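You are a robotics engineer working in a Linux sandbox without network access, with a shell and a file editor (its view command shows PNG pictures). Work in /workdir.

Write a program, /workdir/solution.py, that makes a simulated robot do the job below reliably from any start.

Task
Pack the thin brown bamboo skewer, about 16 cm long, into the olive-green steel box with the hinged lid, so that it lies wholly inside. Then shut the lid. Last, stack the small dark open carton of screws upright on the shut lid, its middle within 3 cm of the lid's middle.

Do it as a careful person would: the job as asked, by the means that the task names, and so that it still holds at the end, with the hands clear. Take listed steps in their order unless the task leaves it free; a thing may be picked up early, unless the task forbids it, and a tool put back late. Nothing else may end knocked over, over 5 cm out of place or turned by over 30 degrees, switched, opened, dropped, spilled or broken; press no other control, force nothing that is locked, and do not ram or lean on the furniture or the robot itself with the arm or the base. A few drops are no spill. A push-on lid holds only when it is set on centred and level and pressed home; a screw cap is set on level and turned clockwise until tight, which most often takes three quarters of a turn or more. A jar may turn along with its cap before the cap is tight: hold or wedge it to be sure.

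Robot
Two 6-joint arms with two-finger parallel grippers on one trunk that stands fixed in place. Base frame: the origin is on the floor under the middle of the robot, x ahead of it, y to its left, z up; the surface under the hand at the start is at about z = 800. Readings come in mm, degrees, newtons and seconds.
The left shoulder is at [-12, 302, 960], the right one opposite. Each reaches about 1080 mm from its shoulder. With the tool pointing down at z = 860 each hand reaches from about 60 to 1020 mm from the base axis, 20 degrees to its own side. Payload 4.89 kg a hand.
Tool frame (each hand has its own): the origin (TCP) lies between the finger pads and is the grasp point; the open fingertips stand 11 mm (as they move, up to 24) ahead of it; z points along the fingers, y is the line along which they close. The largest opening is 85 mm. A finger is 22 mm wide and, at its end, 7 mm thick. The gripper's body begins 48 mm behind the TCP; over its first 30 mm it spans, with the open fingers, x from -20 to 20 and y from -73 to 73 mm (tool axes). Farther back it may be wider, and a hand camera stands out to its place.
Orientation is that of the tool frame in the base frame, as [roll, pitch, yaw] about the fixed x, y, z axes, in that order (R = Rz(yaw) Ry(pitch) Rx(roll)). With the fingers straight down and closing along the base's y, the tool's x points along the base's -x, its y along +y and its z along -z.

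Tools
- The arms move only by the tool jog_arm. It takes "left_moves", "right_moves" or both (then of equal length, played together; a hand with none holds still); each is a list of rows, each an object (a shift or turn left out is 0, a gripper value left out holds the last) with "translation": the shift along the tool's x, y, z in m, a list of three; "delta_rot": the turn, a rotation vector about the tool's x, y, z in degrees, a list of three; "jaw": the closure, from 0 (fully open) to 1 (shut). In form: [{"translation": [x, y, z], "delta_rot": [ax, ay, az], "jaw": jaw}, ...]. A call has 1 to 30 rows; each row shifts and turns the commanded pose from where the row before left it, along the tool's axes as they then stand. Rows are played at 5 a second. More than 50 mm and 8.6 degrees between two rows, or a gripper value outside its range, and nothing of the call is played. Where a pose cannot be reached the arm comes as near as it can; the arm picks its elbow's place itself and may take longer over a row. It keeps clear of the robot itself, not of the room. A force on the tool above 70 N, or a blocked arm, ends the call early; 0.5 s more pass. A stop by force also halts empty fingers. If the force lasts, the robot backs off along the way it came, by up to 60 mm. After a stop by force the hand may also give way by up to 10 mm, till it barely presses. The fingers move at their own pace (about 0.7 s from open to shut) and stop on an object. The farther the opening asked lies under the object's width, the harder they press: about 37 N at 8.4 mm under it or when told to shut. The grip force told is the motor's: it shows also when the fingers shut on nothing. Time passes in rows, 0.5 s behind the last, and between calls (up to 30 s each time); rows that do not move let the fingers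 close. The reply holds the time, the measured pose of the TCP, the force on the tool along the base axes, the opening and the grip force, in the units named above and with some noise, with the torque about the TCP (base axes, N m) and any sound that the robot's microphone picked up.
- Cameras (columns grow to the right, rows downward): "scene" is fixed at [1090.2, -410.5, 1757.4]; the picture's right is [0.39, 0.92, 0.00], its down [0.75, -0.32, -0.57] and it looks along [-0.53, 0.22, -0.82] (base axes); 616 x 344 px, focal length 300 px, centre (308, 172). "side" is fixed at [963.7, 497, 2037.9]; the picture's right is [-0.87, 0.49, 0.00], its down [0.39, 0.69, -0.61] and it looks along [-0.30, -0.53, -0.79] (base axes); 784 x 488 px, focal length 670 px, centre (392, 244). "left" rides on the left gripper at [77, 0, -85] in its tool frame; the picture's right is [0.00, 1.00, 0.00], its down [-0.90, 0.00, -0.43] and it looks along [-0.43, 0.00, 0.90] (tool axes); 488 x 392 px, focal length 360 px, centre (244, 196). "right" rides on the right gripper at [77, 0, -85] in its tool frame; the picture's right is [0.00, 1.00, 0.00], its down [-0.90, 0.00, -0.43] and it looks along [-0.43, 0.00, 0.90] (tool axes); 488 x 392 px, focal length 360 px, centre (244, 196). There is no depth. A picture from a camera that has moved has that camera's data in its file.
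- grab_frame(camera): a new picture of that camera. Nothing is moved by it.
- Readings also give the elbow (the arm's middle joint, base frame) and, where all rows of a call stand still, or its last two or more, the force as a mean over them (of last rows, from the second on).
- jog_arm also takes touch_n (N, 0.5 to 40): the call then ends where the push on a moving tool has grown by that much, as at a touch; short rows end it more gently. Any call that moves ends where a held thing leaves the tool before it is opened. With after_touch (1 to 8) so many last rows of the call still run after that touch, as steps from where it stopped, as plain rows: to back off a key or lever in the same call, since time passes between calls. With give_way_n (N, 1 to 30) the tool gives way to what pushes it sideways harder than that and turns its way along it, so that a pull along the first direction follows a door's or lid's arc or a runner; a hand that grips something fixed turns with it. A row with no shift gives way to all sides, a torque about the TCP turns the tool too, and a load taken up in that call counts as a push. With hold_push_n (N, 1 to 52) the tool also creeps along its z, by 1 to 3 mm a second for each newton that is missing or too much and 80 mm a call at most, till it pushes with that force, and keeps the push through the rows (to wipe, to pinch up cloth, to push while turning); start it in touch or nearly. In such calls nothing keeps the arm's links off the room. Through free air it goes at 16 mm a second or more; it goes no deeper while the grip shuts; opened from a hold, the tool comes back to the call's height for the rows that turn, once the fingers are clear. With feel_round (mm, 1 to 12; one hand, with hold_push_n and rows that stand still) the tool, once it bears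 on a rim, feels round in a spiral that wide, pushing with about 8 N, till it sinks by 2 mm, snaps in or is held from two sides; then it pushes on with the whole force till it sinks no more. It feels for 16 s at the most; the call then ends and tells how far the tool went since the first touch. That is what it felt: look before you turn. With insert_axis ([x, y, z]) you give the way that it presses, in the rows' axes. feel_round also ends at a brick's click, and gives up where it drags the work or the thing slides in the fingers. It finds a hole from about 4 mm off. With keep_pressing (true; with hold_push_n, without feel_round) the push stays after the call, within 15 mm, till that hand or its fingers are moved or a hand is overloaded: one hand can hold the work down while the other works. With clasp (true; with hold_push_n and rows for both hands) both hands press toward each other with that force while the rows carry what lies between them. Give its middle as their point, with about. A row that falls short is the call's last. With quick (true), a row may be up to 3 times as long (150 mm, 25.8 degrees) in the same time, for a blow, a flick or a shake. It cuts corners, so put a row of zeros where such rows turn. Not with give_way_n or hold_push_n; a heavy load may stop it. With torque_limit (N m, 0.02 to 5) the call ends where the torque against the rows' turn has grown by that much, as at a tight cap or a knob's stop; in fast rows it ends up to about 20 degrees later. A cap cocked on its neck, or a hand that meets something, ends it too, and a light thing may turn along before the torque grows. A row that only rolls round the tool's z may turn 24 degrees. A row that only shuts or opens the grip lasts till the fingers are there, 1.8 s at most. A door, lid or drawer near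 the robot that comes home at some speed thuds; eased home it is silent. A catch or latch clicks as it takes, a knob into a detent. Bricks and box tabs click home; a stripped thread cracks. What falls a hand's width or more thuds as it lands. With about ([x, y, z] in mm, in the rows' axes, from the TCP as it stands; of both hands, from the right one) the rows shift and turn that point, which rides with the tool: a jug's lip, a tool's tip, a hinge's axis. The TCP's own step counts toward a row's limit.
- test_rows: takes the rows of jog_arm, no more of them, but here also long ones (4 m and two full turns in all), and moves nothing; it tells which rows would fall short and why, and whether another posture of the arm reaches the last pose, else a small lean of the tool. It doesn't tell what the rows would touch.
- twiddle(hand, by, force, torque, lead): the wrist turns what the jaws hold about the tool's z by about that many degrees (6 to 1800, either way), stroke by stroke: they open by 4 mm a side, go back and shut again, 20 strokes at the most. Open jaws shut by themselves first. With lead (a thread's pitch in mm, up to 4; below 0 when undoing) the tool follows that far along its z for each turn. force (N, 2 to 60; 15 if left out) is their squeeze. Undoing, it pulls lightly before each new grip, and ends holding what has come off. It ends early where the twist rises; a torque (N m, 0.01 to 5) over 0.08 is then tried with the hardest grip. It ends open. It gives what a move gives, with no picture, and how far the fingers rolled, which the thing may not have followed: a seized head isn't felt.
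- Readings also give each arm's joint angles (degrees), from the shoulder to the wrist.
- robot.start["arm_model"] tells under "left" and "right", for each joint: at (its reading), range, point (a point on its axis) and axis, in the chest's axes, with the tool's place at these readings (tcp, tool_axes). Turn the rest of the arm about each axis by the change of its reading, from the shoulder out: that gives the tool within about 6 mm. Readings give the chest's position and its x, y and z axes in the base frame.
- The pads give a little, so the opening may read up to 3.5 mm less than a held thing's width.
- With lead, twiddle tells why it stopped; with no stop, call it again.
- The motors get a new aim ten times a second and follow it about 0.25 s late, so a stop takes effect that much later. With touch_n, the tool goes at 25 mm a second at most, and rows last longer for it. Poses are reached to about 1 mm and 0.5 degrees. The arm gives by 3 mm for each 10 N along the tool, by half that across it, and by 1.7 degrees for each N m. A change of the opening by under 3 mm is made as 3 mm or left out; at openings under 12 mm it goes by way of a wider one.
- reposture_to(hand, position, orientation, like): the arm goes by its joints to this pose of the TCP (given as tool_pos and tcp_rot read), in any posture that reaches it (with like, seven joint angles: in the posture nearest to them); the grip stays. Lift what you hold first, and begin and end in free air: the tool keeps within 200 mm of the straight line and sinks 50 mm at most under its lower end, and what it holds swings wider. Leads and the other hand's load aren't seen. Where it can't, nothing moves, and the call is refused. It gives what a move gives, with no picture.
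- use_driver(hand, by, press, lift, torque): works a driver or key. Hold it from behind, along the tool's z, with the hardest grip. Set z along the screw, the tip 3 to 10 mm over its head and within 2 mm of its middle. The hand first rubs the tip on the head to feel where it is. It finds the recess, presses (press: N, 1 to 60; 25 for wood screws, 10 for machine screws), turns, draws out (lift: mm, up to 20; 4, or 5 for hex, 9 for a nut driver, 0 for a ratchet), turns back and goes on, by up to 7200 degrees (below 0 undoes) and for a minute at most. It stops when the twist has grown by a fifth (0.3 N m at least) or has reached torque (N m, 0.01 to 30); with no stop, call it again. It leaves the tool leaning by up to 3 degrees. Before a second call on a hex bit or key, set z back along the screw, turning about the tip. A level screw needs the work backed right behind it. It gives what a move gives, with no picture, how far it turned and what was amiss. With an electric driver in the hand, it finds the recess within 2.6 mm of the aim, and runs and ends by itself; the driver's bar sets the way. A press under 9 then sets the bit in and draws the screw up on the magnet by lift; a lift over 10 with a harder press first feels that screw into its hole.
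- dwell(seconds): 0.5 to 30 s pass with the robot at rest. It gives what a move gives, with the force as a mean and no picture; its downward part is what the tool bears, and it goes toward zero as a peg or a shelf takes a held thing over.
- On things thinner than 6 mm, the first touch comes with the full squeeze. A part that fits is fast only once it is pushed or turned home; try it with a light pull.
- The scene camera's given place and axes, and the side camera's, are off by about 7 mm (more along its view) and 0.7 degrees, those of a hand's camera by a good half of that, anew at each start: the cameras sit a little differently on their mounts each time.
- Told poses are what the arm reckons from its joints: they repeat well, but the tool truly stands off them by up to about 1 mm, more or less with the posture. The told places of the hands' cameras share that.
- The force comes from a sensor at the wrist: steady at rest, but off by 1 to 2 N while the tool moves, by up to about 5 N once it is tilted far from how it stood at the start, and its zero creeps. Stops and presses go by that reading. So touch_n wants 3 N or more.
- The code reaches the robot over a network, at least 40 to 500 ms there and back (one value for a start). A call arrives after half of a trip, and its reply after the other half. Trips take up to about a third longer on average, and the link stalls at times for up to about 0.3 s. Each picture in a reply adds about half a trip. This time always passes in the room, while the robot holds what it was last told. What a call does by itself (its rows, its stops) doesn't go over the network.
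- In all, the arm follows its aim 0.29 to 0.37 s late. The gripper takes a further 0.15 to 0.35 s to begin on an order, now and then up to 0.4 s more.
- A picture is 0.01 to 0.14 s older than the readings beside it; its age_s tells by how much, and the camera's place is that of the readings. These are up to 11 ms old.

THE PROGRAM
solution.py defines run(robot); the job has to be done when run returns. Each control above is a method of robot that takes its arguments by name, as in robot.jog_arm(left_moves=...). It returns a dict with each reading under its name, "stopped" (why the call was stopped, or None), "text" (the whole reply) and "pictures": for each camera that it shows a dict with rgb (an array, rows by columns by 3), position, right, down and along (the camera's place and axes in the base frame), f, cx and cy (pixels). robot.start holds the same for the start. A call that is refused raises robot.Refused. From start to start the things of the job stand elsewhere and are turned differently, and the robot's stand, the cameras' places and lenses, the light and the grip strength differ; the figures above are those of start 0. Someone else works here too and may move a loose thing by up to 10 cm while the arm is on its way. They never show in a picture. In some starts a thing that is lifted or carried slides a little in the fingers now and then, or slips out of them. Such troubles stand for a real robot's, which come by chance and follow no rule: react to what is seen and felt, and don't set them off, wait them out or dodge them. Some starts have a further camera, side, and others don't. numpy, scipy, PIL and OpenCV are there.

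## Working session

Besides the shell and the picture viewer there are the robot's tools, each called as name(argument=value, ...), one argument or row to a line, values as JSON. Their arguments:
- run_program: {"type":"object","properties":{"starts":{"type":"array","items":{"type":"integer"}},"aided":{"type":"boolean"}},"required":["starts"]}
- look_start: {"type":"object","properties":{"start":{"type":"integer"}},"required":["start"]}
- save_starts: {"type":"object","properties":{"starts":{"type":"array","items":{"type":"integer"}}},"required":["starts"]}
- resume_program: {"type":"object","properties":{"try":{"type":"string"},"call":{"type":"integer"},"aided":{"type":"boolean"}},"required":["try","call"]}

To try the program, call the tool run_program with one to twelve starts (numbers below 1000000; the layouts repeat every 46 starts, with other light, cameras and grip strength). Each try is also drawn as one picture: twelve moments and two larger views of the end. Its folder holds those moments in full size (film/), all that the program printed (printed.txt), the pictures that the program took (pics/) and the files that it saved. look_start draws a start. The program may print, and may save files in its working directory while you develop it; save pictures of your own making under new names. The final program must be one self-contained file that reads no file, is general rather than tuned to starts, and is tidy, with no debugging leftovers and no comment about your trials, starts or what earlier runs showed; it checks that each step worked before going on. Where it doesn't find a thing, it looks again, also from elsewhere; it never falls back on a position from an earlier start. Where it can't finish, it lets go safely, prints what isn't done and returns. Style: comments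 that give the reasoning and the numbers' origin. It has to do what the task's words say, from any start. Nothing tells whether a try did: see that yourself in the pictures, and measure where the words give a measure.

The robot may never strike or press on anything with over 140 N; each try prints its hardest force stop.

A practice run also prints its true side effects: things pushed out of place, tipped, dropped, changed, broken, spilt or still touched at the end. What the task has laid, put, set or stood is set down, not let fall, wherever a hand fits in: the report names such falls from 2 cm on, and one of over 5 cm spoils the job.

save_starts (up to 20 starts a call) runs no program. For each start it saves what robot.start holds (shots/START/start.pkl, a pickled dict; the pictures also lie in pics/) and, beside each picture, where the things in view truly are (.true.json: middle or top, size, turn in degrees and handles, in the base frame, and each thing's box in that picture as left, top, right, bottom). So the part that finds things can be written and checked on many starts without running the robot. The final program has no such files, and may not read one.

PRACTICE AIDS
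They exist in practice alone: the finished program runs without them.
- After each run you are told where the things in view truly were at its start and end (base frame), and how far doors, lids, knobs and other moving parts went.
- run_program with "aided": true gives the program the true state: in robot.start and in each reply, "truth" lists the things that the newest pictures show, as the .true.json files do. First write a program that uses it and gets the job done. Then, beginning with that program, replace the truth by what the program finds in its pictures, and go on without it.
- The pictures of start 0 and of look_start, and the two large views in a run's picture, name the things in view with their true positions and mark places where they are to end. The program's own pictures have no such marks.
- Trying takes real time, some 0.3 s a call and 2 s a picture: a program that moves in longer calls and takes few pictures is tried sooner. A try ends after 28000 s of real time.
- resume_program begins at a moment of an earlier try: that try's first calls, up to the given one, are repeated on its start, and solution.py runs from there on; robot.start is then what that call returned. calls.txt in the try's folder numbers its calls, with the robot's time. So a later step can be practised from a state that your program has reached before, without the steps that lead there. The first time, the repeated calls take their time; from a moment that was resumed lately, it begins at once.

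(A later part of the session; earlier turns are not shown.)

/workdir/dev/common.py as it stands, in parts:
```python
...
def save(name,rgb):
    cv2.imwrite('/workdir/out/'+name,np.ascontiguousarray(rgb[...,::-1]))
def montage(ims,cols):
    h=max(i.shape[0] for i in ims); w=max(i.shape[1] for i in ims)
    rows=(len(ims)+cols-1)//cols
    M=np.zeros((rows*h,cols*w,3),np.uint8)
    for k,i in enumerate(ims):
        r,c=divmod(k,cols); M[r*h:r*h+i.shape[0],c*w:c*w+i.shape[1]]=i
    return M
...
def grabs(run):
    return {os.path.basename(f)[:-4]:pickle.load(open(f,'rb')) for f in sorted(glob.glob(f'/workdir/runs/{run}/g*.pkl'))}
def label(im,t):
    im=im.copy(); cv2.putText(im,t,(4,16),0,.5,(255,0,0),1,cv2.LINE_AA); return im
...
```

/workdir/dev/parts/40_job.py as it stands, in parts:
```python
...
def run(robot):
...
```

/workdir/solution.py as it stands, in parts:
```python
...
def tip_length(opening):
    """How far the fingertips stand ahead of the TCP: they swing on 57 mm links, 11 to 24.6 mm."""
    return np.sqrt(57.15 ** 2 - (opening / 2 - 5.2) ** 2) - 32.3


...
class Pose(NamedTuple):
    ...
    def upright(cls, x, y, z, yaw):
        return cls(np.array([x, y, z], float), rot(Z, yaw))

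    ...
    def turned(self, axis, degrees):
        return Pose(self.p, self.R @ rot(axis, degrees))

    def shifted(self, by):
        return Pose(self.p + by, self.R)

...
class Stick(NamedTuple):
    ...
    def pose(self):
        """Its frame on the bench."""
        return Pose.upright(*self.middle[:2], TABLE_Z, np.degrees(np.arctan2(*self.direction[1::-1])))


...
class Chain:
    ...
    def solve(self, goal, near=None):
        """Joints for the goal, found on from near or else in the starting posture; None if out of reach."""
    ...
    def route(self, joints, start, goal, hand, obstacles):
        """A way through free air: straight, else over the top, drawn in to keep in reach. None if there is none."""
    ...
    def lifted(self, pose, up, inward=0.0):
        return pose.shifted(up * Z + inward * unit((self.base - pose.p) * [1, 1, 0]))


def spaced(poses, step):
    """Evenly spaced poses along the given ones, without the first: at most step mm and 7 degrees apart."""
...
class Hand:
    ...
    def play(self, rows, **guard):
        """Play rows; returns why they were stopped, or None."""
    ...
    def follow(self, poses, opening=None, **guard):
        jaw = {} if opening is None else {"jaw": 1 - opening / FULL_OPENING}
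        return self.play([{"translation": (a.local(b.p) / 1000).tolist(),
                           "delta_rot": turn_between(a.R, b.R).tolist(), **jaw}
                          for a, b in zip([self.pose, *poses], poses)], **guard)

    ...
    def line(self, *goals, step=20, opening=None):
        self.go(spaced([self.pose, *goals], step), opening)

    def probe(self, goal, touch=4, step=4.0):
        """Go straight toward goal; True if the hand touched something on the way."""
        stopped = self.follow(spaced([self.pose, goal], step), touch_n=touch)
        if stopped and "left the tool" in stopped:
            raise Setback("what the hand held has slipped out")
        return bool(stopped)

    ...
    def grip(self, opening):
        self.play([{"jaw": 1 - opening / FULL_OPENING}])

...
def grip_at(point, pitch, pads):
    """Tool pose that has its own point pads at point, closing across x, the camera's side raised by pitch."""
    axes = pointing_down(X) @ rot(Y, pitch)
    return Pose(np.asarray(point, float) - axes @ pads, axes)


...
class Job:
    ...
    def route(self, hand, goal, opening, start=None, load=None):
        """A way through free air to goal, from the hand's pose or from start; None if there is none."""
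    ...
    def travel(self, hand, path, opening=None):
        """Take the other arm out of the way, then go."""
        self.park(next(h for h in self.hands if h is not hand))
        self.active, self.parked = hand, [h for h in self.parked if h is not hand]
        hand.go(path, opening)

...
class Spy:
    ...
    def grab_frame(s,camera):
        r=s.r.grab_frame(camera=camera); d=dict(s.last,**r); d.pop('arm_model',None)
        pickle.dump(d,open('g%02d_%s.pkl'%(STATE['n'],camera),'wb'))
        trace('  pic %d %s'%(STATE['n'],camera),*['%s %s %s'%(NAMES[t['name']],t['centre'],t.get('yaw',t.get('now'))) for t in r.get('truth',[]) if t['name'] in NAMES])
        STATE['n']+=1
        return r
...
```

```bash
cd /workdir/dev; cat > lg.py <<'E'
import sys,re
prev={}
for l in open('/workdir/runs/%s/log.txt'%sys.argv[1]).read().split('\n')[int(sys.argv[2]):int(sys.argv[3])]:
    if ' pic ' in l:
        head=re.match(r'.*pic \d+ \w+',l).group(0); out=''
        for n,v in re.findall(r'(sk|box|lid|ct) (\[.*?\] \S+)',l):
            if prev.get(n)!=v: out+=' %s %s'%(n,v.replace('.0','').replace(',','')); prev[n]=v
        l=head+out
    print(l.replace('800.0|0 0','|').replace('True','T').replace('False','F')[:170])
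E
python3 lg.py 009_start20 0 62; echo; python3 lg.py 009_start4 12 45; echo;  python3 lg.py 009_start43 0 50
```

```text
7.1   pic 0 right sk [946 -84 802] -51 box [635 -91 842] -118 lid [709 -130 949] 105 ct [631 -304 826] -90
7.1 box (634.2 -93.4 | -117.4) 0.97 105.00
9.4   pic 1 right
9.4 sticks []
10.7   pic 2 right
10.7 sticks []
12.8   pic 3 right
12.8 sticks [[(952.4 -91.4 | -50.3) 144 [T T]]]
12.8 take left (941.8 -81.5 826.3|-176 -27 -52.3) (-14.3 0.0 26.4|180 -27 0.0)
28.9   pic 4 left
28.9 last [[(947.6 -84.7 | -50.4) 149.00 [T T]]]
36.3 width 0.00
50.6   pic 5 left sk [946 -84 802] -50
50.6 box (635.3 -90.9 | -117.2) 0.86 105.00
55.7   pic 6 left
55.7 sticks [[(949.1 -87.3 | -49.6) 140 [T T]]]
55.7 take left (939.9 -76.4 826.4|-180 -27 -49.6) (-14.3 0.0 26.4|180 -27 0.0)
65.4   pic 7 left
65.4 last [[(947.2 -85.2 | -49.9) 150.00 [T T]]]
77.7 width 4.20
80.8    !! [] stopped in row 5 (left hand): the held thing left the tool; the commanded pose is now the measured one
91.8   pic 8 left sk [939 -75 803] -50
91.8 box (635.5 -90.4 | -117.2) 0.90 105.00
96.2   pic 9 left
96.2 sticks [[(964.8 -105.6 | -49.4) 68 [T T]]]
98.0   pic 10 left
98.0 sticks [[(940.3 -76.8 | -49.5) 143 [T T]] [(818.9 -178.5 | 62.4) 123 [T T]]]
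98.0 take left (931.0 -65.9 826.4|-180 -27 -49.5) (-14.3 0.0 26.4|180 -27 0.0)
108.9   pic 11 left
108.9 last [[(941.6 -76.8 | -49.7) 149.00 [T T]]]
120.2 width 4.60
129.4   pic 12 left sk [942 -73 802] -51
129.4 box (633.2 -91.1 | -117.3) 0.88 105.00
133.1   pic 13 left
133.1 sticks []
136.3   pic 14 left
136.3 sticks [[(429.6 -153.4 | 89.3) 157 [F T]]]
139.2   pic 15 left
139.2 sticks [[(597.7 -285.4 | 90.0) 74 [F T]] [(583.1 -82.8 | 63.0) 62 [T F]]]
142.1   pic 16 left
142.1 sticks []
148.4   pic 17 left
148.4 sticks [[(945.9 -78.8 | -50.5) 132 [T T]] [(830.3 -186.5 | 62.8) 128 [T T]]]
148.4 take left (936.8 -67.7 826.4|180 -27 -50.5) (-14.3 0.0 26.4|180 -27 0.0)
158.0   pic 18 left
158.0 last [[(943.2 -73.8 | -50.8) 150.00 [T T]]]
167.4 width 4.60
175.0   pic 19 left sk [635 -86 1045] -117
175.0 held (-12.0 0.0 26.4|180 -27 0.0)
175.0 refit (634.7 -89.6 | -117.7) 0.86
184.1 touch (639.5 -78.4 840.6|179 -27 -117.5) (640.3 -78.9 830.4|-180 -27 -117.7)
194.0   pic 20 left sk [635 -86 806] -118 box [634 -91 842] -117 lid [708 -129 949] 105
194.0 sticks [[(633.8 -86.0 | 62.8) 152 [T T]]]
196.2   pic 21 left
196.2 box (633.2 -89.4 | -117.1) 0.90 105.00
196.2 swing right [1 30 0 -15]
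207.2   pic 22 right
207.2 refit (635.1 -91.8 | -117.0) 0.78
212.8 width 8.00 [-1.9  2.5  4.9]
225.1 swung (596.6 -76.2 928.4|-179 15 -116.8) (597.8 -76.9 932.0|-180 15 -117.0) [ 0.7 -1.1 -0.2]
230.6   pic 23 right sk [634 -87 806] -117 box [634 -92 842] -117 lid [632 -91 890] -0
230.6 box (638.7 -93.7 | -116.8) 0.98 0.00

58.2   pic 4 left sk [531 449 806] -86 box [528 446 842] 93 lid [445 442 949] 105 ct [530 -146 826] -90
58.2 sticks [[(531.3 446.5 | 93.6) 154 [T T]]]
60.4   pic 5 left
60.4 box (529.4 446.3 | 92.3) 0.88 105.00
60.4 swing left [1 30 0 15]
63.7   pic 6 left
63.7 refit (530.6 445.3 | 92.5) 0.94
70.5 width 8.10 [-0.8  0.   1.1]
83.8 swung (571.3 443.7 930.8|-180 -15 92.6) (570.7 443.5 932.0|180 -15 92.5) [0.6 0.1 0.3]
89.9   pic 7 left sk [534 449 806] -86 box [531 446 842] 93 lid [534 446 890] -0
89.9 box (529.8 446.3 | 92.7) 0.98 0.00
95.5   pic 8 left
95.5 carton (529.8 -146.8 | 90.2) 1.00
95.5 refit (529.8 446.3 | 92.7) 0.00
95.5 take left (529.8 -146.8 830.0|180 0 90.2) (0.0 0.0 30.0|180 0 0.0)
99.7   pic 9 left
99.7 last (529.6 -146.4 | 89.5) 0.68
107.8 width 71.90
116.7   pic 10 left ct [512 447 1017] -87
116.7 held (0.0 0.0 30.0|180 0 0.0)
116.7 refit (527.8 448.1 | 92.9) 0.21
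118.9   pic 11 left ct [531 461 1118] -89
118.9 box (528.5 445.0 | 93.0) 0.17 0.00
120.8   pic 12 left ct [529 460 1118] -89
120.8 box (530.0 445.3 | 93.5) 0.18 0.00
123.0   pic 13 left ct [529 464 1118] -90
123.0 box (525.7 448.3 | -88.6) 0.09 105.00
124.9   pic 14 left ct [526 463 1118] -90
124.9 box (513.5 431.6 | -90.6) 0.05 105.00
130.5   pic 15 left ct [643 -45 1206] -119
134.8   pic 16 left ct [519 -141 1131] -90
139.3   pic 17 left ct [520 342 1205] -90
141.9   pic 18 left ct [540 494 1118] -90

7.2   pic 0 left sk [896 -134 802] -51 box [441 111 842] 91 lid [358 110 949] 105 ct [561 73 826] -90
7.2 box (441.1 109.5 | 89.5) 0.72 105.00
11.1   pic 1 left
11.1 sticks [[(167.9 25.6 | 89.9) 131 [T T]] [(167.9 25.4 | 89.9) 131 [T T]]]
11.1 take left (167.9 37.6 824.8|180 0 89.9) (12.0 0.0 24.8|180 0 0.0)
19.0   pic 2 left
19.0 last [[(165.0 100.4 | 89.7) 50.00 [T F]]]
34.0   pic 3 left
34.0 box (440.6 109.4 | 91.3) 0.72 105.00
39.2   pic 4 left
39.2 sticks []
51.1   pic 5 left
51.1 sticks [[(269.6 199.2 | 89.7) 105 [T F]] [(390.5 58.5 | 89.9) 64 [T T]] [(321.6 20.4 | 90.2) 57 [T T]] [(390.0 212.0 | 90.1) 52 [T F]]]
57.2   pic 6 left
57.2 sticks [[(175.1 297.9 | 89.6) 86 [T F]]]
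61.9   pic 7 left
61.9 sticks [[(175.9 37.7 | 89.3) 133 [T F]] [(176.0 38.0 | 89.3) 132 [T F]]]
65.7   pic 8 left
65.7 sticks []
76.7   pic 9 left
81.5   pic 10 left
81.5 sticks [[(329.3 184.8 | 90.4) 56 [T T]]]
89.3   pic 11 left
89.3 sticks [[(191.9 186.4 | 89.8) 85 [T F]] [(301.1 86.9 | 91.3) 56 [T T]]]
98.2   pic 12 right
107.0   pic 13 left
117.3   pic 14 right
120.2   pic 15 right
120.2 sticks [[(898.7 -136.9 | -50.3) 142 [T T]]]
120.2 take right (906.4 -146.1 824.8|180 0 -50.3) (12.0 0.0 24.8|180 0 0.0)
127.7   pic 16 right
127.7 last [[(898.1 -135.8 | -50.4) 148.00 [T T]]]
141.0 width 4.00
155.7   pic 17 right sk [441 108 1045] 91
155.7 held (12.0 0.0 24.8|180 0 0.0)
155.7 refit (443.4 112.2 | 91.0) 0.89
165.8 touch (443.7 123.4 831.8|179 0 90.8) (443.2 124.2 828.8|180 0 91.0)
177.9   pic 18 right sk [444 109 806] 91 box [442 111 842] 90 lid [359 110 949] 105
177.9 sticks [[(445.3 107.3 | 90.9) 161 [T T]]]
180.4   pic 19 right
180.4 box (443.6 112.4 | 91.4) 0.71 105.00
180.4 swing right [1 30 0 0]
189.6   pic 20 right
189.6 box (442.6 111.7 | 91.1) 0.78 105.00
189.6 swing right [1 30 0 0]
202.1   pic 21 right
202.1 box (443.8 110.2 | 91.0) 0.96 105.00
202.1 swing right [1 30 0 0]
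214.4   pic 22 right
214.4 box (444.9 113.2 | 90.6) 0.78 105.00
```

```bash
cd /workdir/dev; python3 lg.py 009_start20 62 84; python3 lg.py 009_start27 0 22; cat > m.py <<'E'
from common import *
import sys
ims=[]
for a in sys.argv[1:]:
    if '_' in a: G=grabs(a); run=a; continue
    k=[k for k in G if int(k[1:].split('_')[0])==int(a)][0]
    ims.append(label(list(G[k]['pictures'].values())[0]['rgb'],run[4:]+' '+k))
save('m.png',montage(ims,min(4,len(ims))))
E
python3 m.py 009_start20 1 2 4 9 16 19 009_start4 10 11 009_start43 0 1 2 12
```

```text
233.6   pic 24 right sk [634 -87 806] -117 box [634 -92 842] -117 lid [632 -91 890] -0 ct [631 -304 826] -90
233.6 carton (632.9 -305.1 | 90.4) 1.00
233.6 refit (635.5 -89.1 | -117.2) 0.81
233.6 take right (632.9 -305.1 830.0|180 0 90.4) (0.0 0.0 30.0|180 0 0.0)
240.9   pic 25 right
240.9 last (630.7 -304.5 | 89.6) 0.57
248.2 width 71.80
257.5   pic 26 right ct [650 -97 1013] 63
257.5 held (-0.5 0.0 30.0|180 0 0.0)
257.5 refit (638.0 -94.8 | -116.7) 0.32
259.4   pic 27 right ct [628 -102 1114] 60
259.4 box (638.4 -91.2 | -115.7) 0.16 0.00
260.8   pic 28 right ct [631 -105 1113] 60
260.8 box (648.5 -96.8 | -116.3) 0.14 0.00
262.5   pic 29 right ct [632 -103 1114] 60
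262.5 box (660.2 -104.6 | 64.4) 0.16 105.00
263.8   pic 30 right ct [653 -119 1113] 60
263.8 box (682.0 -114.9 | 65.0) 0.15 105.00
265.6   pic 31 right ct [599 -116 1201] 60
268.5   pic 32 right ct [497 -416 1197] 60
273.7   pic 33 right ct [448 177 1165] 60
277.7   pic 34 right ct [727 -221 1162] 30
6.7   pic 0 left sk [946 -134 802] -51 box [531 433 842] 128 lid [465 382 949] 105 ct [661 -182 826] -90
6.7 box (527.6 433.6 | 128.4) 0.68 105.00
8.5   pic 1 left
8.5 box (528.7 434.3 | 127.9) 0.74 105.00
14.6   pic 2 left
14.6 sticks [[(944.3 -135.4 | -50.6) 144 [T T]] [(1091.7 -165.9 | -31.2) 56 [T T]]]
26.4   pic 3 left
26.4 relay (600.0 0.0 | 0.0)
26.4 take right (935.3 -127.3 824.7|176 0 129.4) (12.0 0.0 24.8|180 0 0.0)
39.1   pic 4 right
39.1 last [[(945.0 -134.1 | -50.4) 149.00 [T T]]]
48.9 width 0.00
63.3   pic 5 left sk [948 -132 802] -50
63.3 box (532.1 429.6 | 127.8) 0.86 105.00
69.2   pic 6 left
69.2 sticks [[(948.7 -131.3 | -49.7) 146 [T T]]]
80.5   pic 7 left
80.5 relay (600.0 0.0 | 0.0)
80.5 take right (939.6 -123.2 824.7|176 0 130.3) (12.0 0.0 24.8|180 0 0.0)
95.1   pic 8 right
95.1 last [[(946.7 -132.0 | -49.7) 149.00 [T T]]]
103.4 width 0.00
```

View /workdir/out/m.png

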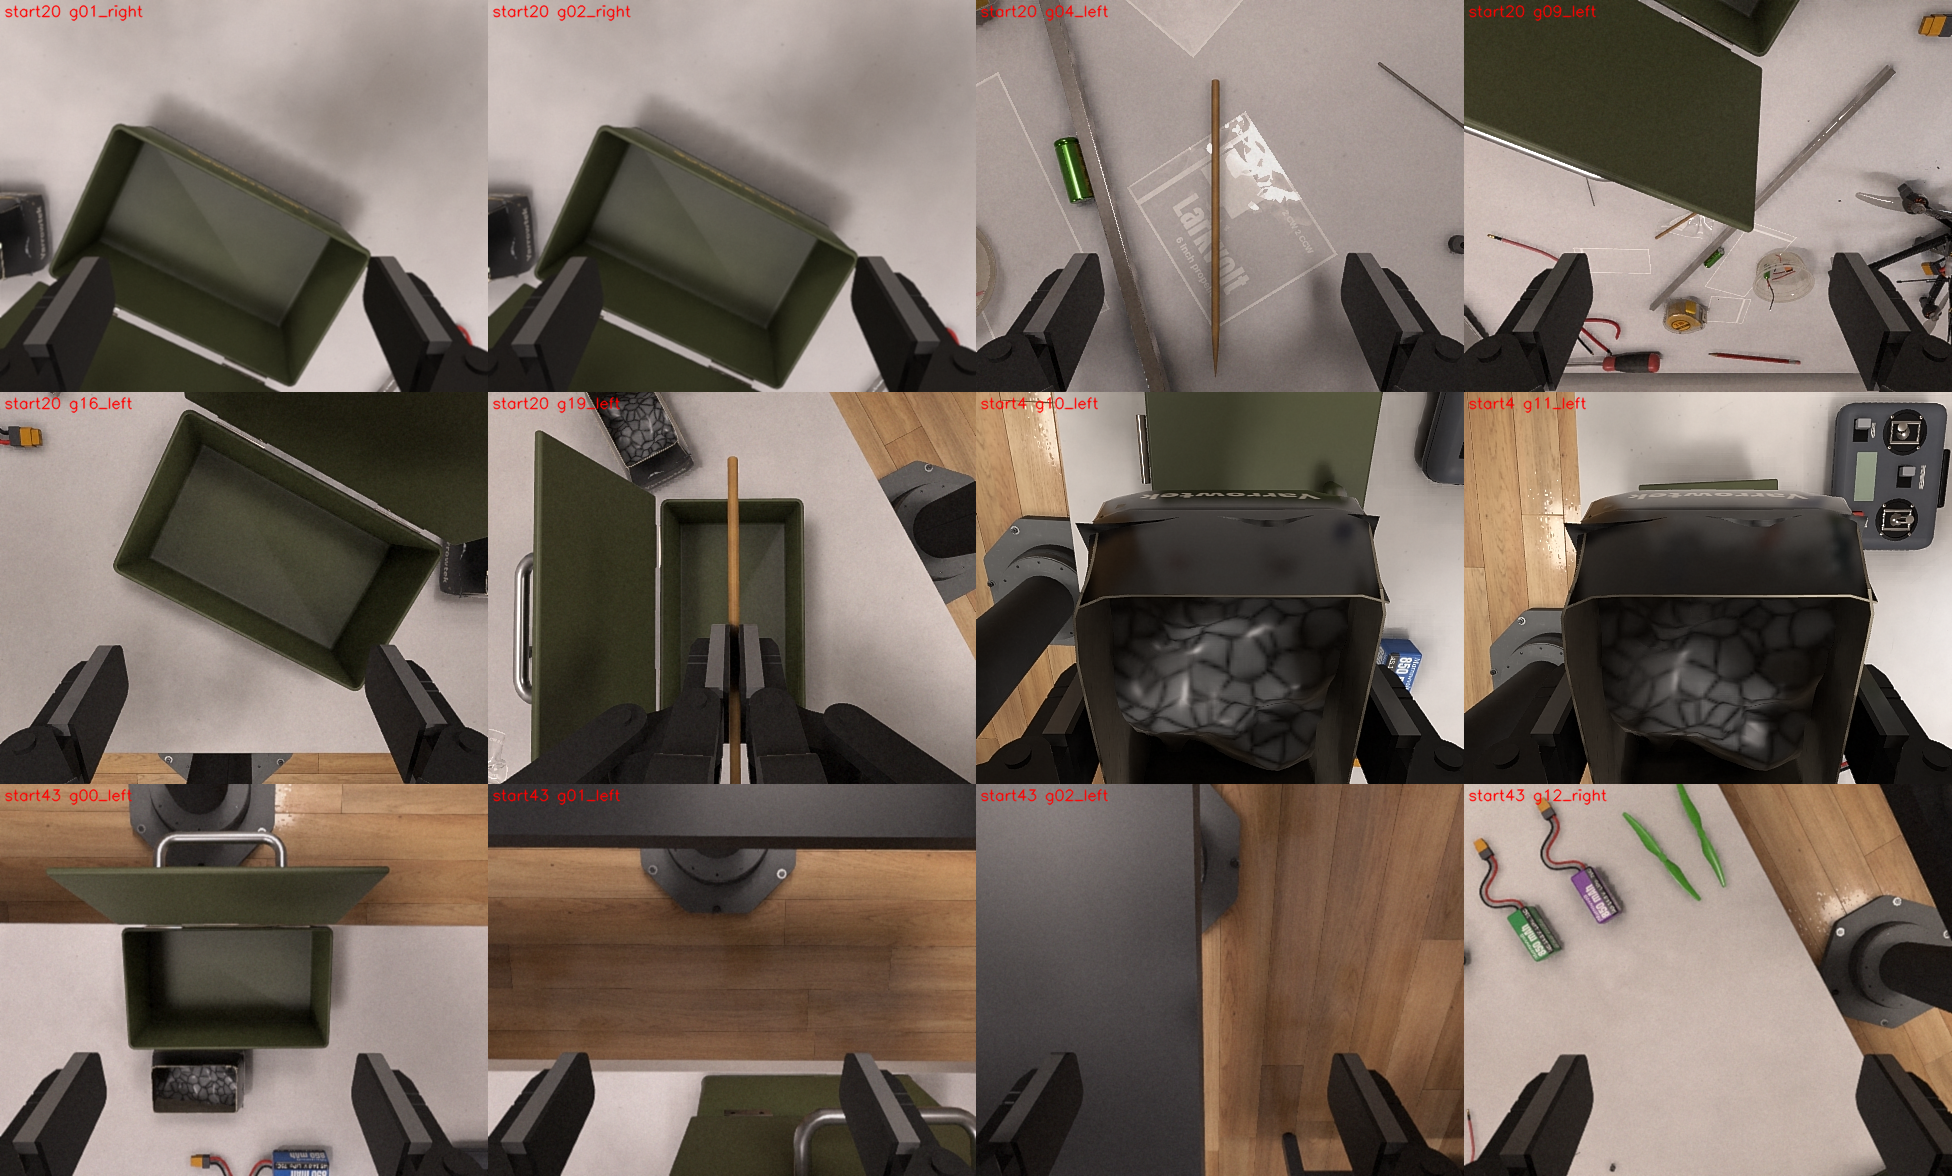

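```bash
cd /workdir/dev; cat > x1.py <<'E'

def trace(*a): pass
def run(robot):
    J=Job(robot); T={t['name']:t for t in robot.start['truth']}
    P=lambda t:Pose.upright(*t['centre'][:2],800,t['yaw'])
    J.box=P(T['steel battery box']); sk=P(T['long bamboo skewer'])
    out=[]
    trials=[(0,r,f,0) for f in (2,6,12) for r in (0,4,-4)]+[(p,0,f,1) for f in (2,6,12) for p in (9,18,27)]+[(27,-4,6,1),(27,4,12,1)]
    for n,(pitch,roll,push,hi) in enumerate(trials):
        h=J.hands[hi]
        if np.cos(np.radians(sk.yaw+51))<0: sk=sk.turned(Z,180)
        take=sk.turned(X,roll)@grip_at((0,0,2),pitch,(-min(pitch,9),0,tip_length(4)-2))
        if J.active is not h:
            if J.active: J.active.line(J.active.chain.lifted(J.active.pose,120,40))
            J.travel(h,J.route(h,h.chain.lifted(take,145,50),18),18)
        h.line(take.shifted(30*Z),opening=18); h.line(take.shifted(10*Z))
        f0=h.force[2]; z0=take.p[2]
        h.probe(h.pose.shifted(-20*Z),3); zt=h.pose.p[2]; k=0
        while h.force[2]-f0<push and k<12: h.follow([h.pose.shifted(-(.7 if push<3 else 1.2)*Z)]); k+=1
        f1=h.force[2]-f0; z1=h.pose.p[2]
        h.grip(0); w=[h.opening]; f2=h.force[2]-f0; low=h.pose
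        h.follow(spaced([h.pose,h.pose.shifted(12*Z)],5)); w.append(h.opening)
        h.follow(spaced([h.pose,h.pose.shifted(12*Z),h.pose.shifted(12*Z-50*X),h.pose.shifted(12*Z)],25)); w.append(h.opening)
        h.play([{}]*8); w.append(h.opening)
        r=robot.grab_frame(camera=h.side); cv2.imwrite('t%02d.png'%n,r['pictures'][h.side]['rgb'][...,::-1])
        t={t['name']:t for t in r['truth']}['long bamboo skewer']
        out.append(f'{n} p{pitch} r{roll} F{push}: zt {zt-z0:.1f} z1 {z1-z0:.1f} k{k} f {f1:.1f} {f2:.1f} w {w} skz {t["foot_top_z"]}')
        h.line(low.shifted(2.5*Z),step=8); h.grip(18); h.line(h.pose.shifted(30*Z))
        r=robot.grab_frame(camera=h.side); sk=P({t['name']:t for t in r['truth']}['long bamboo skewer'])
        open('log.txt','w').write('\n'.join(out)+'\n')
E
cat parts/*.py x1.py > ../solution.py
```

```text
(no output)
```

run_program(
  starts=[5],
  aided=true,
)

```text
start 5: the program ran to its end; ended at 478 s after 330 calls; force stops 0; side effects: none; picture: runs/010_start5/film.png
truly, at the start (base frame, mm): long bamboo skewer middle [846.0, -34.0, 802.0], turned -51.0 degrees; steel battery box middle [472.0, 473.0, 842.0], turned -88.0 degrees; battery box lid middle [555.0, 476.0, 949.0], turned to 105.0 degrees (shut 0.0, open 105.0); box of wood screws middle [415.0, -244.0, 826.0], turned -90.0 degrees; radio transmitter middle [669.0, 560.0, 818.0], turned -90.0 degrees; flight battery middle [635.0, 300.0, 814.0], turned -90.0 degrees; blue battery plug middle [635.0, 171.0, 804.0], turned 0.0 degrees
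truly, at the end (base frame, mm): long bamboo skewer middle [867.0, -26.0, 802.0], turned -38.0 degrees; steel battery box middle [472.0, 473.0, 842.0], turned -88.0 degrees; battery box lid middle [555.0, 476.0, 949.0], turned to 105.0 degrees (shut 0.0, open 105.0); box of wood screws middle [415.0, -244.0, 826.0], turned -90.0 degrees; long aluminium tube middle [852.0, 11.0, 804.0], turned 149.0 degrees; printed propeller bag middle [834.0, -58.0, 807.0], its own corners [[850.0, -50.0, 810.0], [801.0, -41.0, 814.0], [816.0, -97.0, 819.0], [866.0, -70.0, 805.0]], 42% lying open; green capacitor middle [923.0, -10.0, 806.0], turned 146.0 degrees; large zip bag middle [942.0, 37.0, 800.0], its own corners [[862.0, 36.0, 800.0], [995.0, -23.0, 800.0], [1022.0, 38.0, 800.0], [889.0, 96.0, 801.0]], 100% lying open; wire offcut middle [928.0, 79.0, 803.0], turned 28.0 degrees; wired capacitor middle [961.0, 67.0, 825.0], turned -176.0 degrees; clear scrap cup middle [948.0, 82.0, 817.0], turned -90.0 degrees; steel pushrod middle [806.0, -152.0, 801.0], turned 180.0 degrees; printed servo horn middle [747.0, -106.0, 803.0], turned 180.0 degrees; old connector middle [944.0, 92.0, 805.0], turned 180.0 degrees; long zip bag middle [937.0, -147.0, 800.0], its own corners [[961.0, -198.0, 802.0], [965.0, -98.0, 800.0], [913.0, -96.0, 800.0], [909.0, -196.0, 800.0]], 100% lying open; wire offcut middle [966.0, 90.0, 803.0], turned 122.0 degrees
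truly, parts that move: battery box lid turns from 0 (shut) to 105 (open) degrees: 105 at the start, 105 to 105 on the way, 105 at the end; tape lock slides from 0 (shut) to 5 (open) mm: 0 at the start, 0 to 0 on the way, 0 at the end
```

```bash
cd /workdir/runs; cat 010_start5/log.txt
```

```text
0 p0 r0 F2: zt -1.3 z1 -1.3 k2 f 2.3 3.9 w [4.2, 4.2, 4.2, 4.2] skz [822.0, 828.0]
1 p0 r4 F2: zt -0.5 z1 -0.6 k2 f 2.2 2.6 w [4.2, 4.2, 4.2, 4.2] skz [824.0, 830.0]
2 p0 r-4 F2: zt -0.2 z1 -0.3 k1 f 3.0 5.9 w [0.0, 0.0, 0.0, 0.0] skz [800.0, 805.0]
3 p0 r0 F6: zt -1.2 z1 -1.2 k3 f 7.3 7.8 w [4.2, 4.2, 4.2, 4.2] skz [820.0, 826.0]
4 p0 r4 F6: zt -0.2 z1 -0.4 k4 f 9.1 8.0 w [4.2, 4.2, 4.2, 4.2] skz [819.0, 826.0]
5 p0 r-4 F6: zt -0.2 z1 -0.7 k4 f 8.5 7.4 w [4.2, 4.2, 4.2, 4.2] skz [820.0, 828.0]
6 p0 r0 F12: zt -1.2 z1 -1.3 k6 f 12.6 12.2 w [4.2, 4.2, 4.2, 4.2] skz [819.0, 829.0]
7 p0 r4 F12: zt -0.2 z1 -0.3 k6 f 12.5 13.8 w [0.0, 0.0, 0.0, 0.0] skz [799.0, 806.0]
8 p0 r-4 F12: zt -0.4 z1 -0.9 k7 f 13.3 13.6 w [4.2, 4.2, 0.0, 0.0] skz [799.0, 806.0]
9 p9 r0 F2: zt 0.8 z1 0.6 k2 f 3.7 3.6 w [4.2, 4.6, 4.6, 4.6] skz [826.0, 832.0]
10 p18 r0 F2: zt 1.1 z1 1.1 k1 f 2.5 3.0 w [4.6, 4.6, 4.6, 4.6] skz [828.0, 835.0]
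11 p27 r0 F2: zt 1.3 z1 1.3 k1 f 2.1 5.7 w [1.1, 1.1, 1.1, 1.1] skz [800.0, 804.0]
12 p9 r0 F6: zt 8.1 z1 7.8 k3 f 7.1 7.4 w [0.0, 0.0, 0.0, 0.0] skz [799.0, 805.0]
13 p18 r0 F6: zt 1.0 z1 0.7 k4 f 7.1 8.9 w [4.6, 4.6, 4.6, 4.6] skz [820.0, 826.0]
14 p27 r0 F6: zt 7.7 z1 0.4 k10 f 7.3 6.8 w [12.2, 12.2, 12.2, 8.0] skz [799.0, 805.0]
15 p9 r0 F12: zt 1.8 z1 1.3 k6 f 12.5 13.0 w [3.0, 0.0, 0.0, 0.0] skz [799.0, 805.0]
16 p18 r0 F12: zt 1.6 z1 1.1 k7 f 13.4 13.0 w [4.2, 4.2, 4.2, 4.2] skz [815.0, 822.0]
17 p27 r0 F12: zt 1.6 z1 1.0 k7 f 13.1 13.0 w [4.2, 4.2, 4.2, 4.2] skz [815.0, 820.0]
18 p27 r-4 F6: zt 2.8 z1 2.5 k3 f 6.1 7.8 w [0.0, 0.0, 0.0, 0.0] skz [799.0, 805.0]
19 p27 r4 F12: zt 1.6 z1 1.4 k6 f 12.3 10.3 w [4.2, 4.2, 4.2, 4.2] skz [817.0, 822.0]
```

```bash
cd /workdir/dev; python3 - <<'E'
from common import *
ims=[label(cv2.imread('/workdir/runs/010_start5/t%02d.png'%n)[...,::-1][60:340,94:394],str(n)) for n in range(20)]
save('m.png',montage(ims,5))
E
```

```text
(no output)
```

View /workdir/out/m.png

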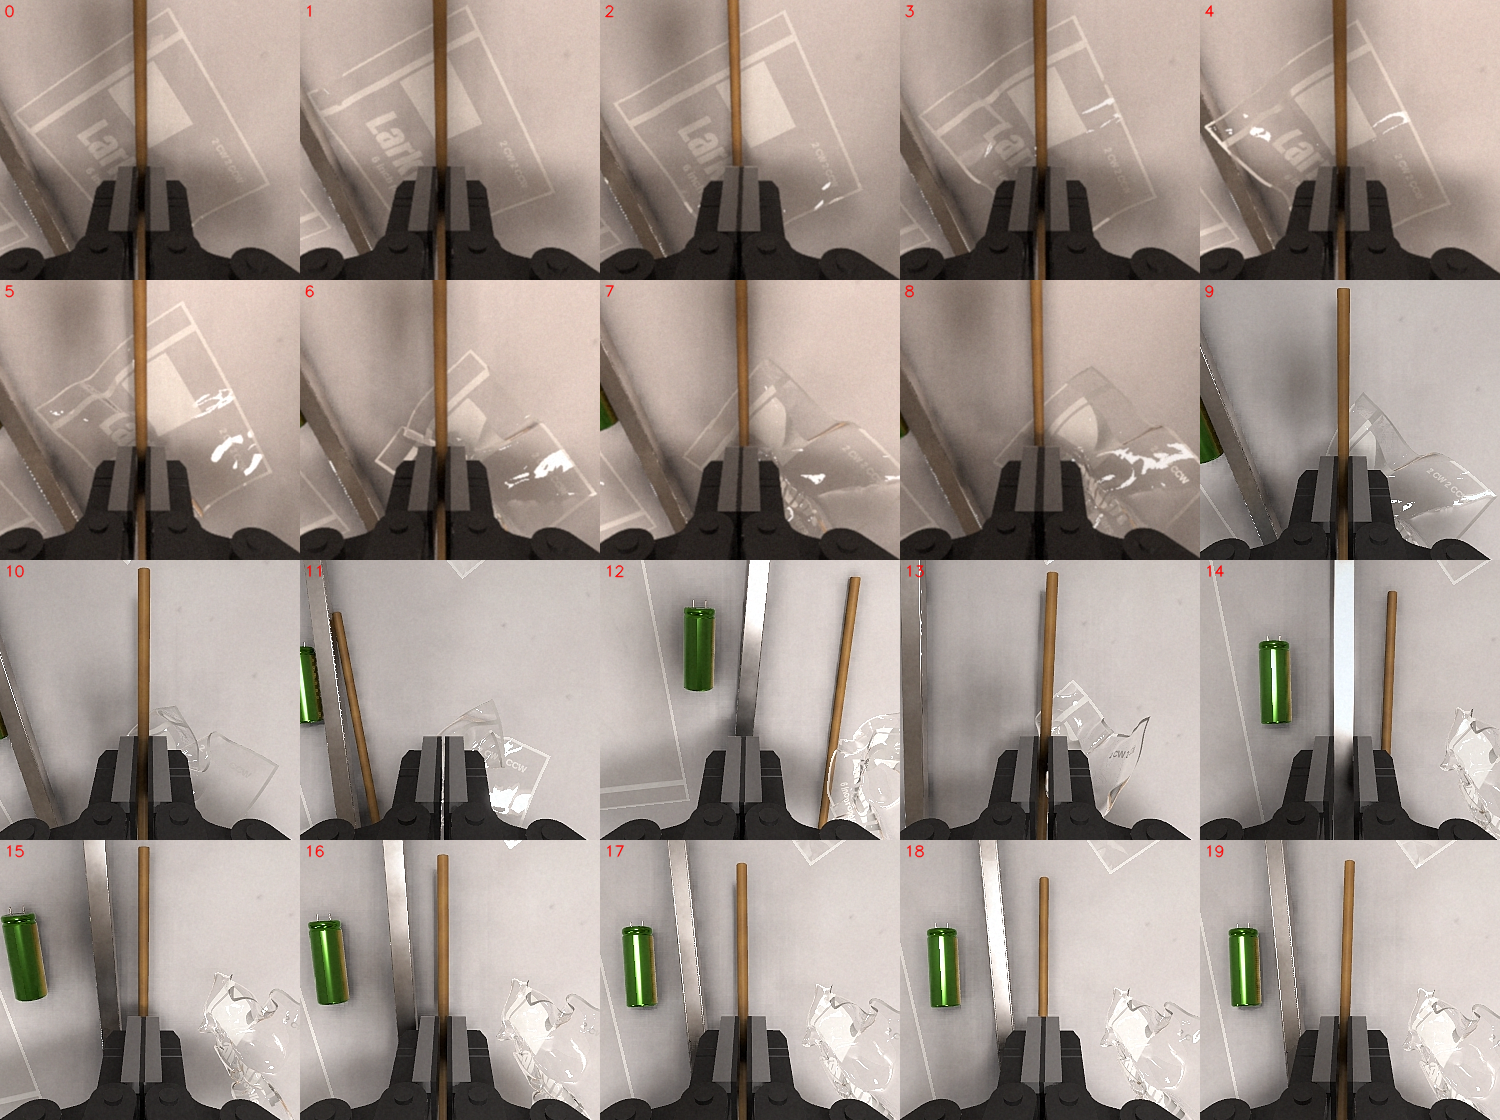

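```bash
cd /workdir/dev; python3 lg.py 009_start20 84 104; python3 - <<'E'
s=open('x1.py').read()
a=s.index('    trials='); b=s.index('        h=J.hands[hi]')
s=s[:a]+'''    trials=[(p,0,2,1,al) for k in range(2) for al in (-55,0) for p in (27,18,9,0)]
    for n,(pitch,roll,push,hi,al) in enumerate(trials):
'''+s[b:]
s=s.replace("grip_at((0,0,2)","grip_at((al,0,2)").replace("p{pitch} r{roll} F{push}","p{pitch} al{al}")
s=s.replace("h.pose.shifted(12*Z),h.pose.shifted(12*Z-50*X),h.pose.shifted(12*Z)],25)","h.pose.shifted(60*Z-50*X),h.pose.shifted(60*Z-250*X),h.pose.shifted(12*Z)],36)")
s=s.replace("        r=robot.grab_frame(camera=h.side); cv2.imwrite('t%02d.png'%n,r['pictures'][h.side]['rgb'][...,::-1])\n        t={t['name']:t for t in r['truth']}['long bamboo skewer']\n","").replace(''' skz {t["foot_top_z"]}''',"")
s=s.replace("h.line(take.shifted(30*Z),opening=18)","h.line(h.chain.lifted(take,30,10),opening=18)").replace("h.line(h.pose.shifted(30*Z))","h.line(h.chain.lifted(h.pose,60,30))")
s=s.replace("        if J.active is not h:","        if h.chain.solve(take.shifted(12*Z)) is None: continue\n        if J.active is not h:")
open('x1.py','w').write(s)
E
cat parts/*.py x1.py > ../solution.py
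```

```text
279.8   pic 35 right sk [634 -87 806] -117 box [634 -92 842] -117 lid [632 -91 890] -0 ct [614 -99 1099] 30
279.8 box (647.2 -113.6 | 49.8) 0.09 105.00
281.2   pic 36 right ct [631 -123 1098] 30
281.2 box (665.4 -134.6 | 44.3) 0.13 105.00
283.6   pic 37 right ct [649 34 1112] 30
287.0   pic 38 right ct [721 -49 1098] 90
287.0 box (584.1 -108.7 | 153.2) 0.42 0.00
289.4   pic 39 right ct [583 -128 1099] 90
289.4 box (588.4 -128.4 | 169.4) 0.18 0.00
293.2   pic 40 right box [634 -91 842] -117 lid [632 -90 890] -0 ct [507 -239 836] 134
293.2 box (635.9 -88.0 | -116.6) 1.00 0.00
303.3   pic 41 right
303.3 carton (516.2 -257.0 | -3.8) 0.22
307.5   pic 42 right
307.5 carton (600.1 -300.3 | 128.8) 0.00
310.8   pic 43 right
310.8 carton (915.9 -634.2 | 6.3) 0.25
312.6   pic 44 right
312.6 carton (911.6 -641.8 | 165.1) 0.40
317.4   pic 45 right
```

run_program(
  starts=[16,26],
  aided=true,
)

```text
start 16: the program ran to its end; ended at 156 s after 89 calls; force stops 0; side effects: none; picture: runs/011_start16/film.png
truly, at the start (base frame, mm): long bamboo skewer middle [846.0, -34.0, 802.0], turned -51.0 degrees; steel battery box middle [471.0, 19.0, 842.0], turned 93.0 degrees; battery box lid middle [388.0, 15.0, 949.0], turned to 105.0 degrees (shut 0.0, open 105.0); box of wood screws middle [435.0, -193.0, 826.0], turned -90.0 degrees; blue battery plug middle [635.0, 171.0, 804.0], turned 0.0 degrees; red lead of the blue battery middle [646.0, 224.0, 804.0]; black lead of the blue battery middle [656.0, 225.0, 803.0]; flight battery middle [635.0, 300.0, 814.0], turned -90.0 degrees; front left propeller middle [809.0, 207.0, 835.0], turned -90.0 degrees; flight battery middle [540.0, -460.0, 814.0], turned -90.0 degrees; front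 left motor middle [809.0, 207.0, 827.0], turned to -0.0 degrees (shut 0.0, open 360.0); clockwise spare propeller middle [440.0, -460.0, 803.0], turned -78.0 degrees
truly, at the end (base frame, mm): long bamboo skewer middle [833.0, -49.0, 803.0], turned -28.0 degrees; steel battery box middle [471.0, 19.0, 842.0], turned 93.0 degrees; battery box lid middle [388.0, 15.0, 949.0], turned to 105.0 degrees (shut 0.0, open 105.0); box of wood screws middle [435.0, -193.0, 826.0], turned -90.0 degrees; printed propeller bag middle [822.0, -44.0, 807.0], its own corners [[847.0, -13.0, 819.0], [808.0, -38.0, 825.0], [822.0, -55.0, 815.0], [849.0, -60.0, 801.0]], 39% lying open; long aluminium tube middle [858.0, 20.0, 804.0], turned 146.0 degrees; green capacitor middle [923.0, -10.0, 806.0], turned 146.0 degrees; printed servo horn middle [747.0, -106.0, 803.0], turned 180.0 degrees; steel pushrod middle [806.0, -152.0, 801.0], turned 180.0 degrees; large zip bag middle [942.0, 37.0, 800.0], its own corners [[862.0, 36.0, 800.0], [995.0, -23.0, 800.0], [1022.0, 38.0, 800.0], [889.0, 96.0, 801.0]], 100% lying open; wired capacitor middle [961.0, 67.0, 825.0], turned -176.0 degrees; clear scrap cup middle [948.0, 82.0, 817.0], turned -90.0 degrees; long zip bag middle [937.0, -147.0, 800.0], its own corners [[961.0, -198.0, 801.0], [965.0, -98.0, 800.0], [913.0, -96.0, 800.0], [909.0, -196.0, 800.0]], 100% lying open; rear left propeller middle [956.0, 160.0, 835.0], turned -90.0 degrees; rear left motor middle [956.0, 160.0, 827.0], turned to 0.0 degrees (shut 0.0, open 360.0); front left propeller middle [809.0, 207.0, 835.0], turned -90.0 degrees
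truly, parts that move: battery box lid turns from 0 (shut) to 105 (open) degrees: 105 at the start, 105 to 105 on the way, 105 at the end; front left motor turns from 0 (shut) to 360 (open) degrees: -0 at the start, -0 to -0 on the way, -0 at the end; rear left motor turns from 0 (shut) to 360 (open) degrees: 0 at the start, 0 to 0 on the way, 0 at the end; tape lock slides from 0 (shut) to 5 (open) mm: 0 at the start, 0 to 0 on the way, 0 at the end

start 26: the program ran to its end; ended at 309 s after 178 calls; force stops 0; side effects: prop bag was pushed out of place; picture: runs/011_start26/film.png
truly, at the start (base frame, mm): long bamboo skewer middle [846.0, -34.0, 802.0], turned -51.0 degrees; steel battery box middle [460.0, 185.0, 842.0], turned 122.0 degrees; battery box lid middle [390.0, 140.0, 949.0], turned to 105.0 degrees (shut 0.0, open 105.0); box of wood screws middle [441.0, -219.0, 826.0], turned -90.0 degrees; flight battery middle [635.0, 300.0, 814.0], turned -90.0 degrees; red lead of the blue battery middle [646.0, 225.0, 804.0]; black lead of the blue battery middle [656.0, 225.0, 803.0]; flight battery middle [540.0, -460.0, 814.0], turned -90.0 degrees; blue battery plug middle [635.0, 171.0, 804.0], turned 0.0 degrees; arming switch middle [629.0, 520.0, 840.0], slid to 0.0 (shut 0.0, open 10.0); pitch stick middle [673.0, 517.0, 851.0], turned to 0.0 degrees (shut -26.0, open 26.0); clockwise spare propeller middle [440.0, -460.0, 803.0], turned -78.0 degrees; flight battery middle [640.0, -460.0, 814.0], turned -90.0 degrees; anticlockwise spare propeller middle [380.0, -460.0, 803.0], turned -96.0 degrees; flight camera middle [818.0, 307.0, 842.0], turned to 17.0 degrees (shut 0.0, open 50.0); front left propeller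 middle [809.0, 207.0, 835.0], turned -90.0 degrees
truly, at the end (base frame, mm): long bamboo skewer middle [854.0, -36.0, 802.0], turned -51.0 degrees; steel battery box middle [460.0, 185.0, 842.0], turned 122.0 degrees; battery box lid middle [390.0, 140.0, 949.0], turned to 105.0 degrees (shut 0.0, open 105.0); box of wood screws middle [441.0, -219.0, 826.0], turned -90.0 degrees; long aluminium tube middle [858.0, 20.0, 804.0], turned 146.0 degrees; printed propeller bag middle [778.0, 6.0, 803.0], its own corners [[829.0, 6.0, 801.0], [761.0, 55.0, 800.0], [721.0, 1.0, 807.0], [794.0, -48.0, 810.0]], 97% lying open; green capacitor middle [923.0, -9.0, 806.0], turned 146.0 degrees; printed servo horn middle [747.0, -106.0, 803.0], turned 180.0 degrees; large zip bag middle [942.0, 37.0, 800.0], its own corners [[862.0, 36.0, 800.0], [995.0, -23.0, 800.0], [1022.0, 38.0, 800.0], [889.0, 97.0, 801.0]], 100% lying open; steel pushrod middle [806.0, -152.0, 801.0], turned 180.0 degrees; wired capacitor middle [961.0, 67.0, 825.0], turned -176.0 degrees; clear scrap cup middle [948.0, 82.0, 817.0], turned -90.0 degrees; old connector middle [944.0, 92.0, 805.0], turned 180.0 degrees; long zip bag middle [937.0, -147.0, 800.0], its own corners [[961.0, -197.0, 802.0], [965.0, -98.0, 800.0], [913.0, -96.0, 800.0], [909.0, -196.0, 800.0]], 100% lying open; tape lock middle [1021.0, -43.0, 817.0], slid to 0.0 (shut 0.0, open 5.0); rear left propeller middle [956.0, 160.0, 835.0], turned -90.0 degrees
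truly, parts that move: battery box lid turns from 0 (shut) to 105 (open) degrees: 105 at the start, 105 to 105 on the way, 105 at the end; arming switch slides from 0 (shut) to 10 (open) mm: 0 at the start, 0 to 0 on the way, 0 at the end; pitch stick turns from -26 (shut) to 26 (open) degrees: 0 at the start, 0 to 0 on the way, 0 at the end; flight camera turns from 0 (shut) to 50 (open) degrees: 17 at the start, 17 to 17 on the way, 17 at the end; front left motor turns from 0 (shut) to 360 (open) degrees: -0 at the start, -0 to -0 on the way, -0 at the end; rear left motor turns from 0 (shut) to 360 (open) degrees: 0 at the start, 0 to 0 on the way, 0 at the end; tape lock slides from 0 (shut) to 5 (open) mm: 0 at the start, 0 to 0 on the way, 0 at the end
```

```bash
cd /workdir/runs; cat 011_start*/log.txt
```

```text
0 p27 al-55: zt -0.2 z1 -0.2 k1 f 2.3 2.2 w [3.8, 3.8, 3.8, 3.8]
1 p18 al-55: zt -0.4 z1 -0.4 k2 f 2.2 3.4 w [3.8, 3.8, 3.8, 3.8]
2 p9 al-55: zt -0.5 z1 -0.6 k1 f 2.6 2.2 w [3.8, 3.8, 3.8, 3.8]
3 p0 al-55: zt -0.1 z1 -0.2 k1 f 2.6 2.5 w [3.8, 3.8, 3.8, 3.8]
4 p27 al0: zt 0.6 z1 0.6 k2 f 2.3 2.4 w [3.8, 3.8, 3.8, 3.8]
5 p18 al0: zt 0.6 z1 0.6 k2 f 2.1 3.9 w [3.8, 3.8, 3.8, 3.8]
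6 p9 al0: zt 0.2 z1 0.2 k1 f 2.3 1.4 w [0.0, 0.0, 0.0, 0.0]
0 p27 al-55: zt -0.4 z1 -0.5 k1 f 2.5 3.4 w [4.0, 4.0, 4.0, 4.0]
1 p18 al-55: zt -0.5 z1 -0.5 k1 f 2.2 2.3 w [4.0, 4.0, 4.0, 4.0]
2 p9 al-55: zt -0.7 z1 -0.8 k2 f 2.3 3.7 w [4.0, 4.0, 4.0, 4.0]
3 p0 al-55: zt -0.3 z1 -0.6 k2 f 2.3 2.8 w [4.0, 4.0, 4.0, 4.0]
4 p27 al0: zt -0.3 z1 -0.4 k1 f 3.1 3.1 w [4.0, 4.0, 4.0, 4.0]
5 p18 al0: zt -0.5 z1 -0.5 k1 f 2.5 2.5 w [4.0, 4.0, 4.0, 4.0]
6 p9 al0: zt -0.8 z1 -0.8 k1 f 2.1 3.0 w [4.0, 4.0, 4.0, 4.0]
8 p27 al-55: zt 0.4 z1 0.2 k2 f 2.2 2.4 w [4.0, 4.0, 4.0, 4.0]
9 p18 al-55: zt 0.2 z1 0.1 k1 f 2.4 2.9 w [4.0, 4.0, 4.0, 4.0]
10 p9 al-55: zt -0.2 z1 -0.5 k2 f 4.0 2.9 w [4.0, 4.0, 4.0, 4.0]
11 p0 al-55: zt -0.3 z1 -0.3 k2 f 2.1 2.2 w [4.0, 4.0, 4.0, 4.0]
12 p27 al0: zt -0.5 z1 -0.5 k3 f 3.5 3.4 w [4.0, 4.0, 4.0, 4.0]
13 p18 al0: zt -0.6 z1 -0.6 k1 f 2.0 1.3 w [4.0, 4.0, 4.0, 4.0]
14 p9 al0: zt -0.9 z1 -0.9 k2 f 2.6 4.5 w [4.0, 4.0, 4.0, 4.0]
```

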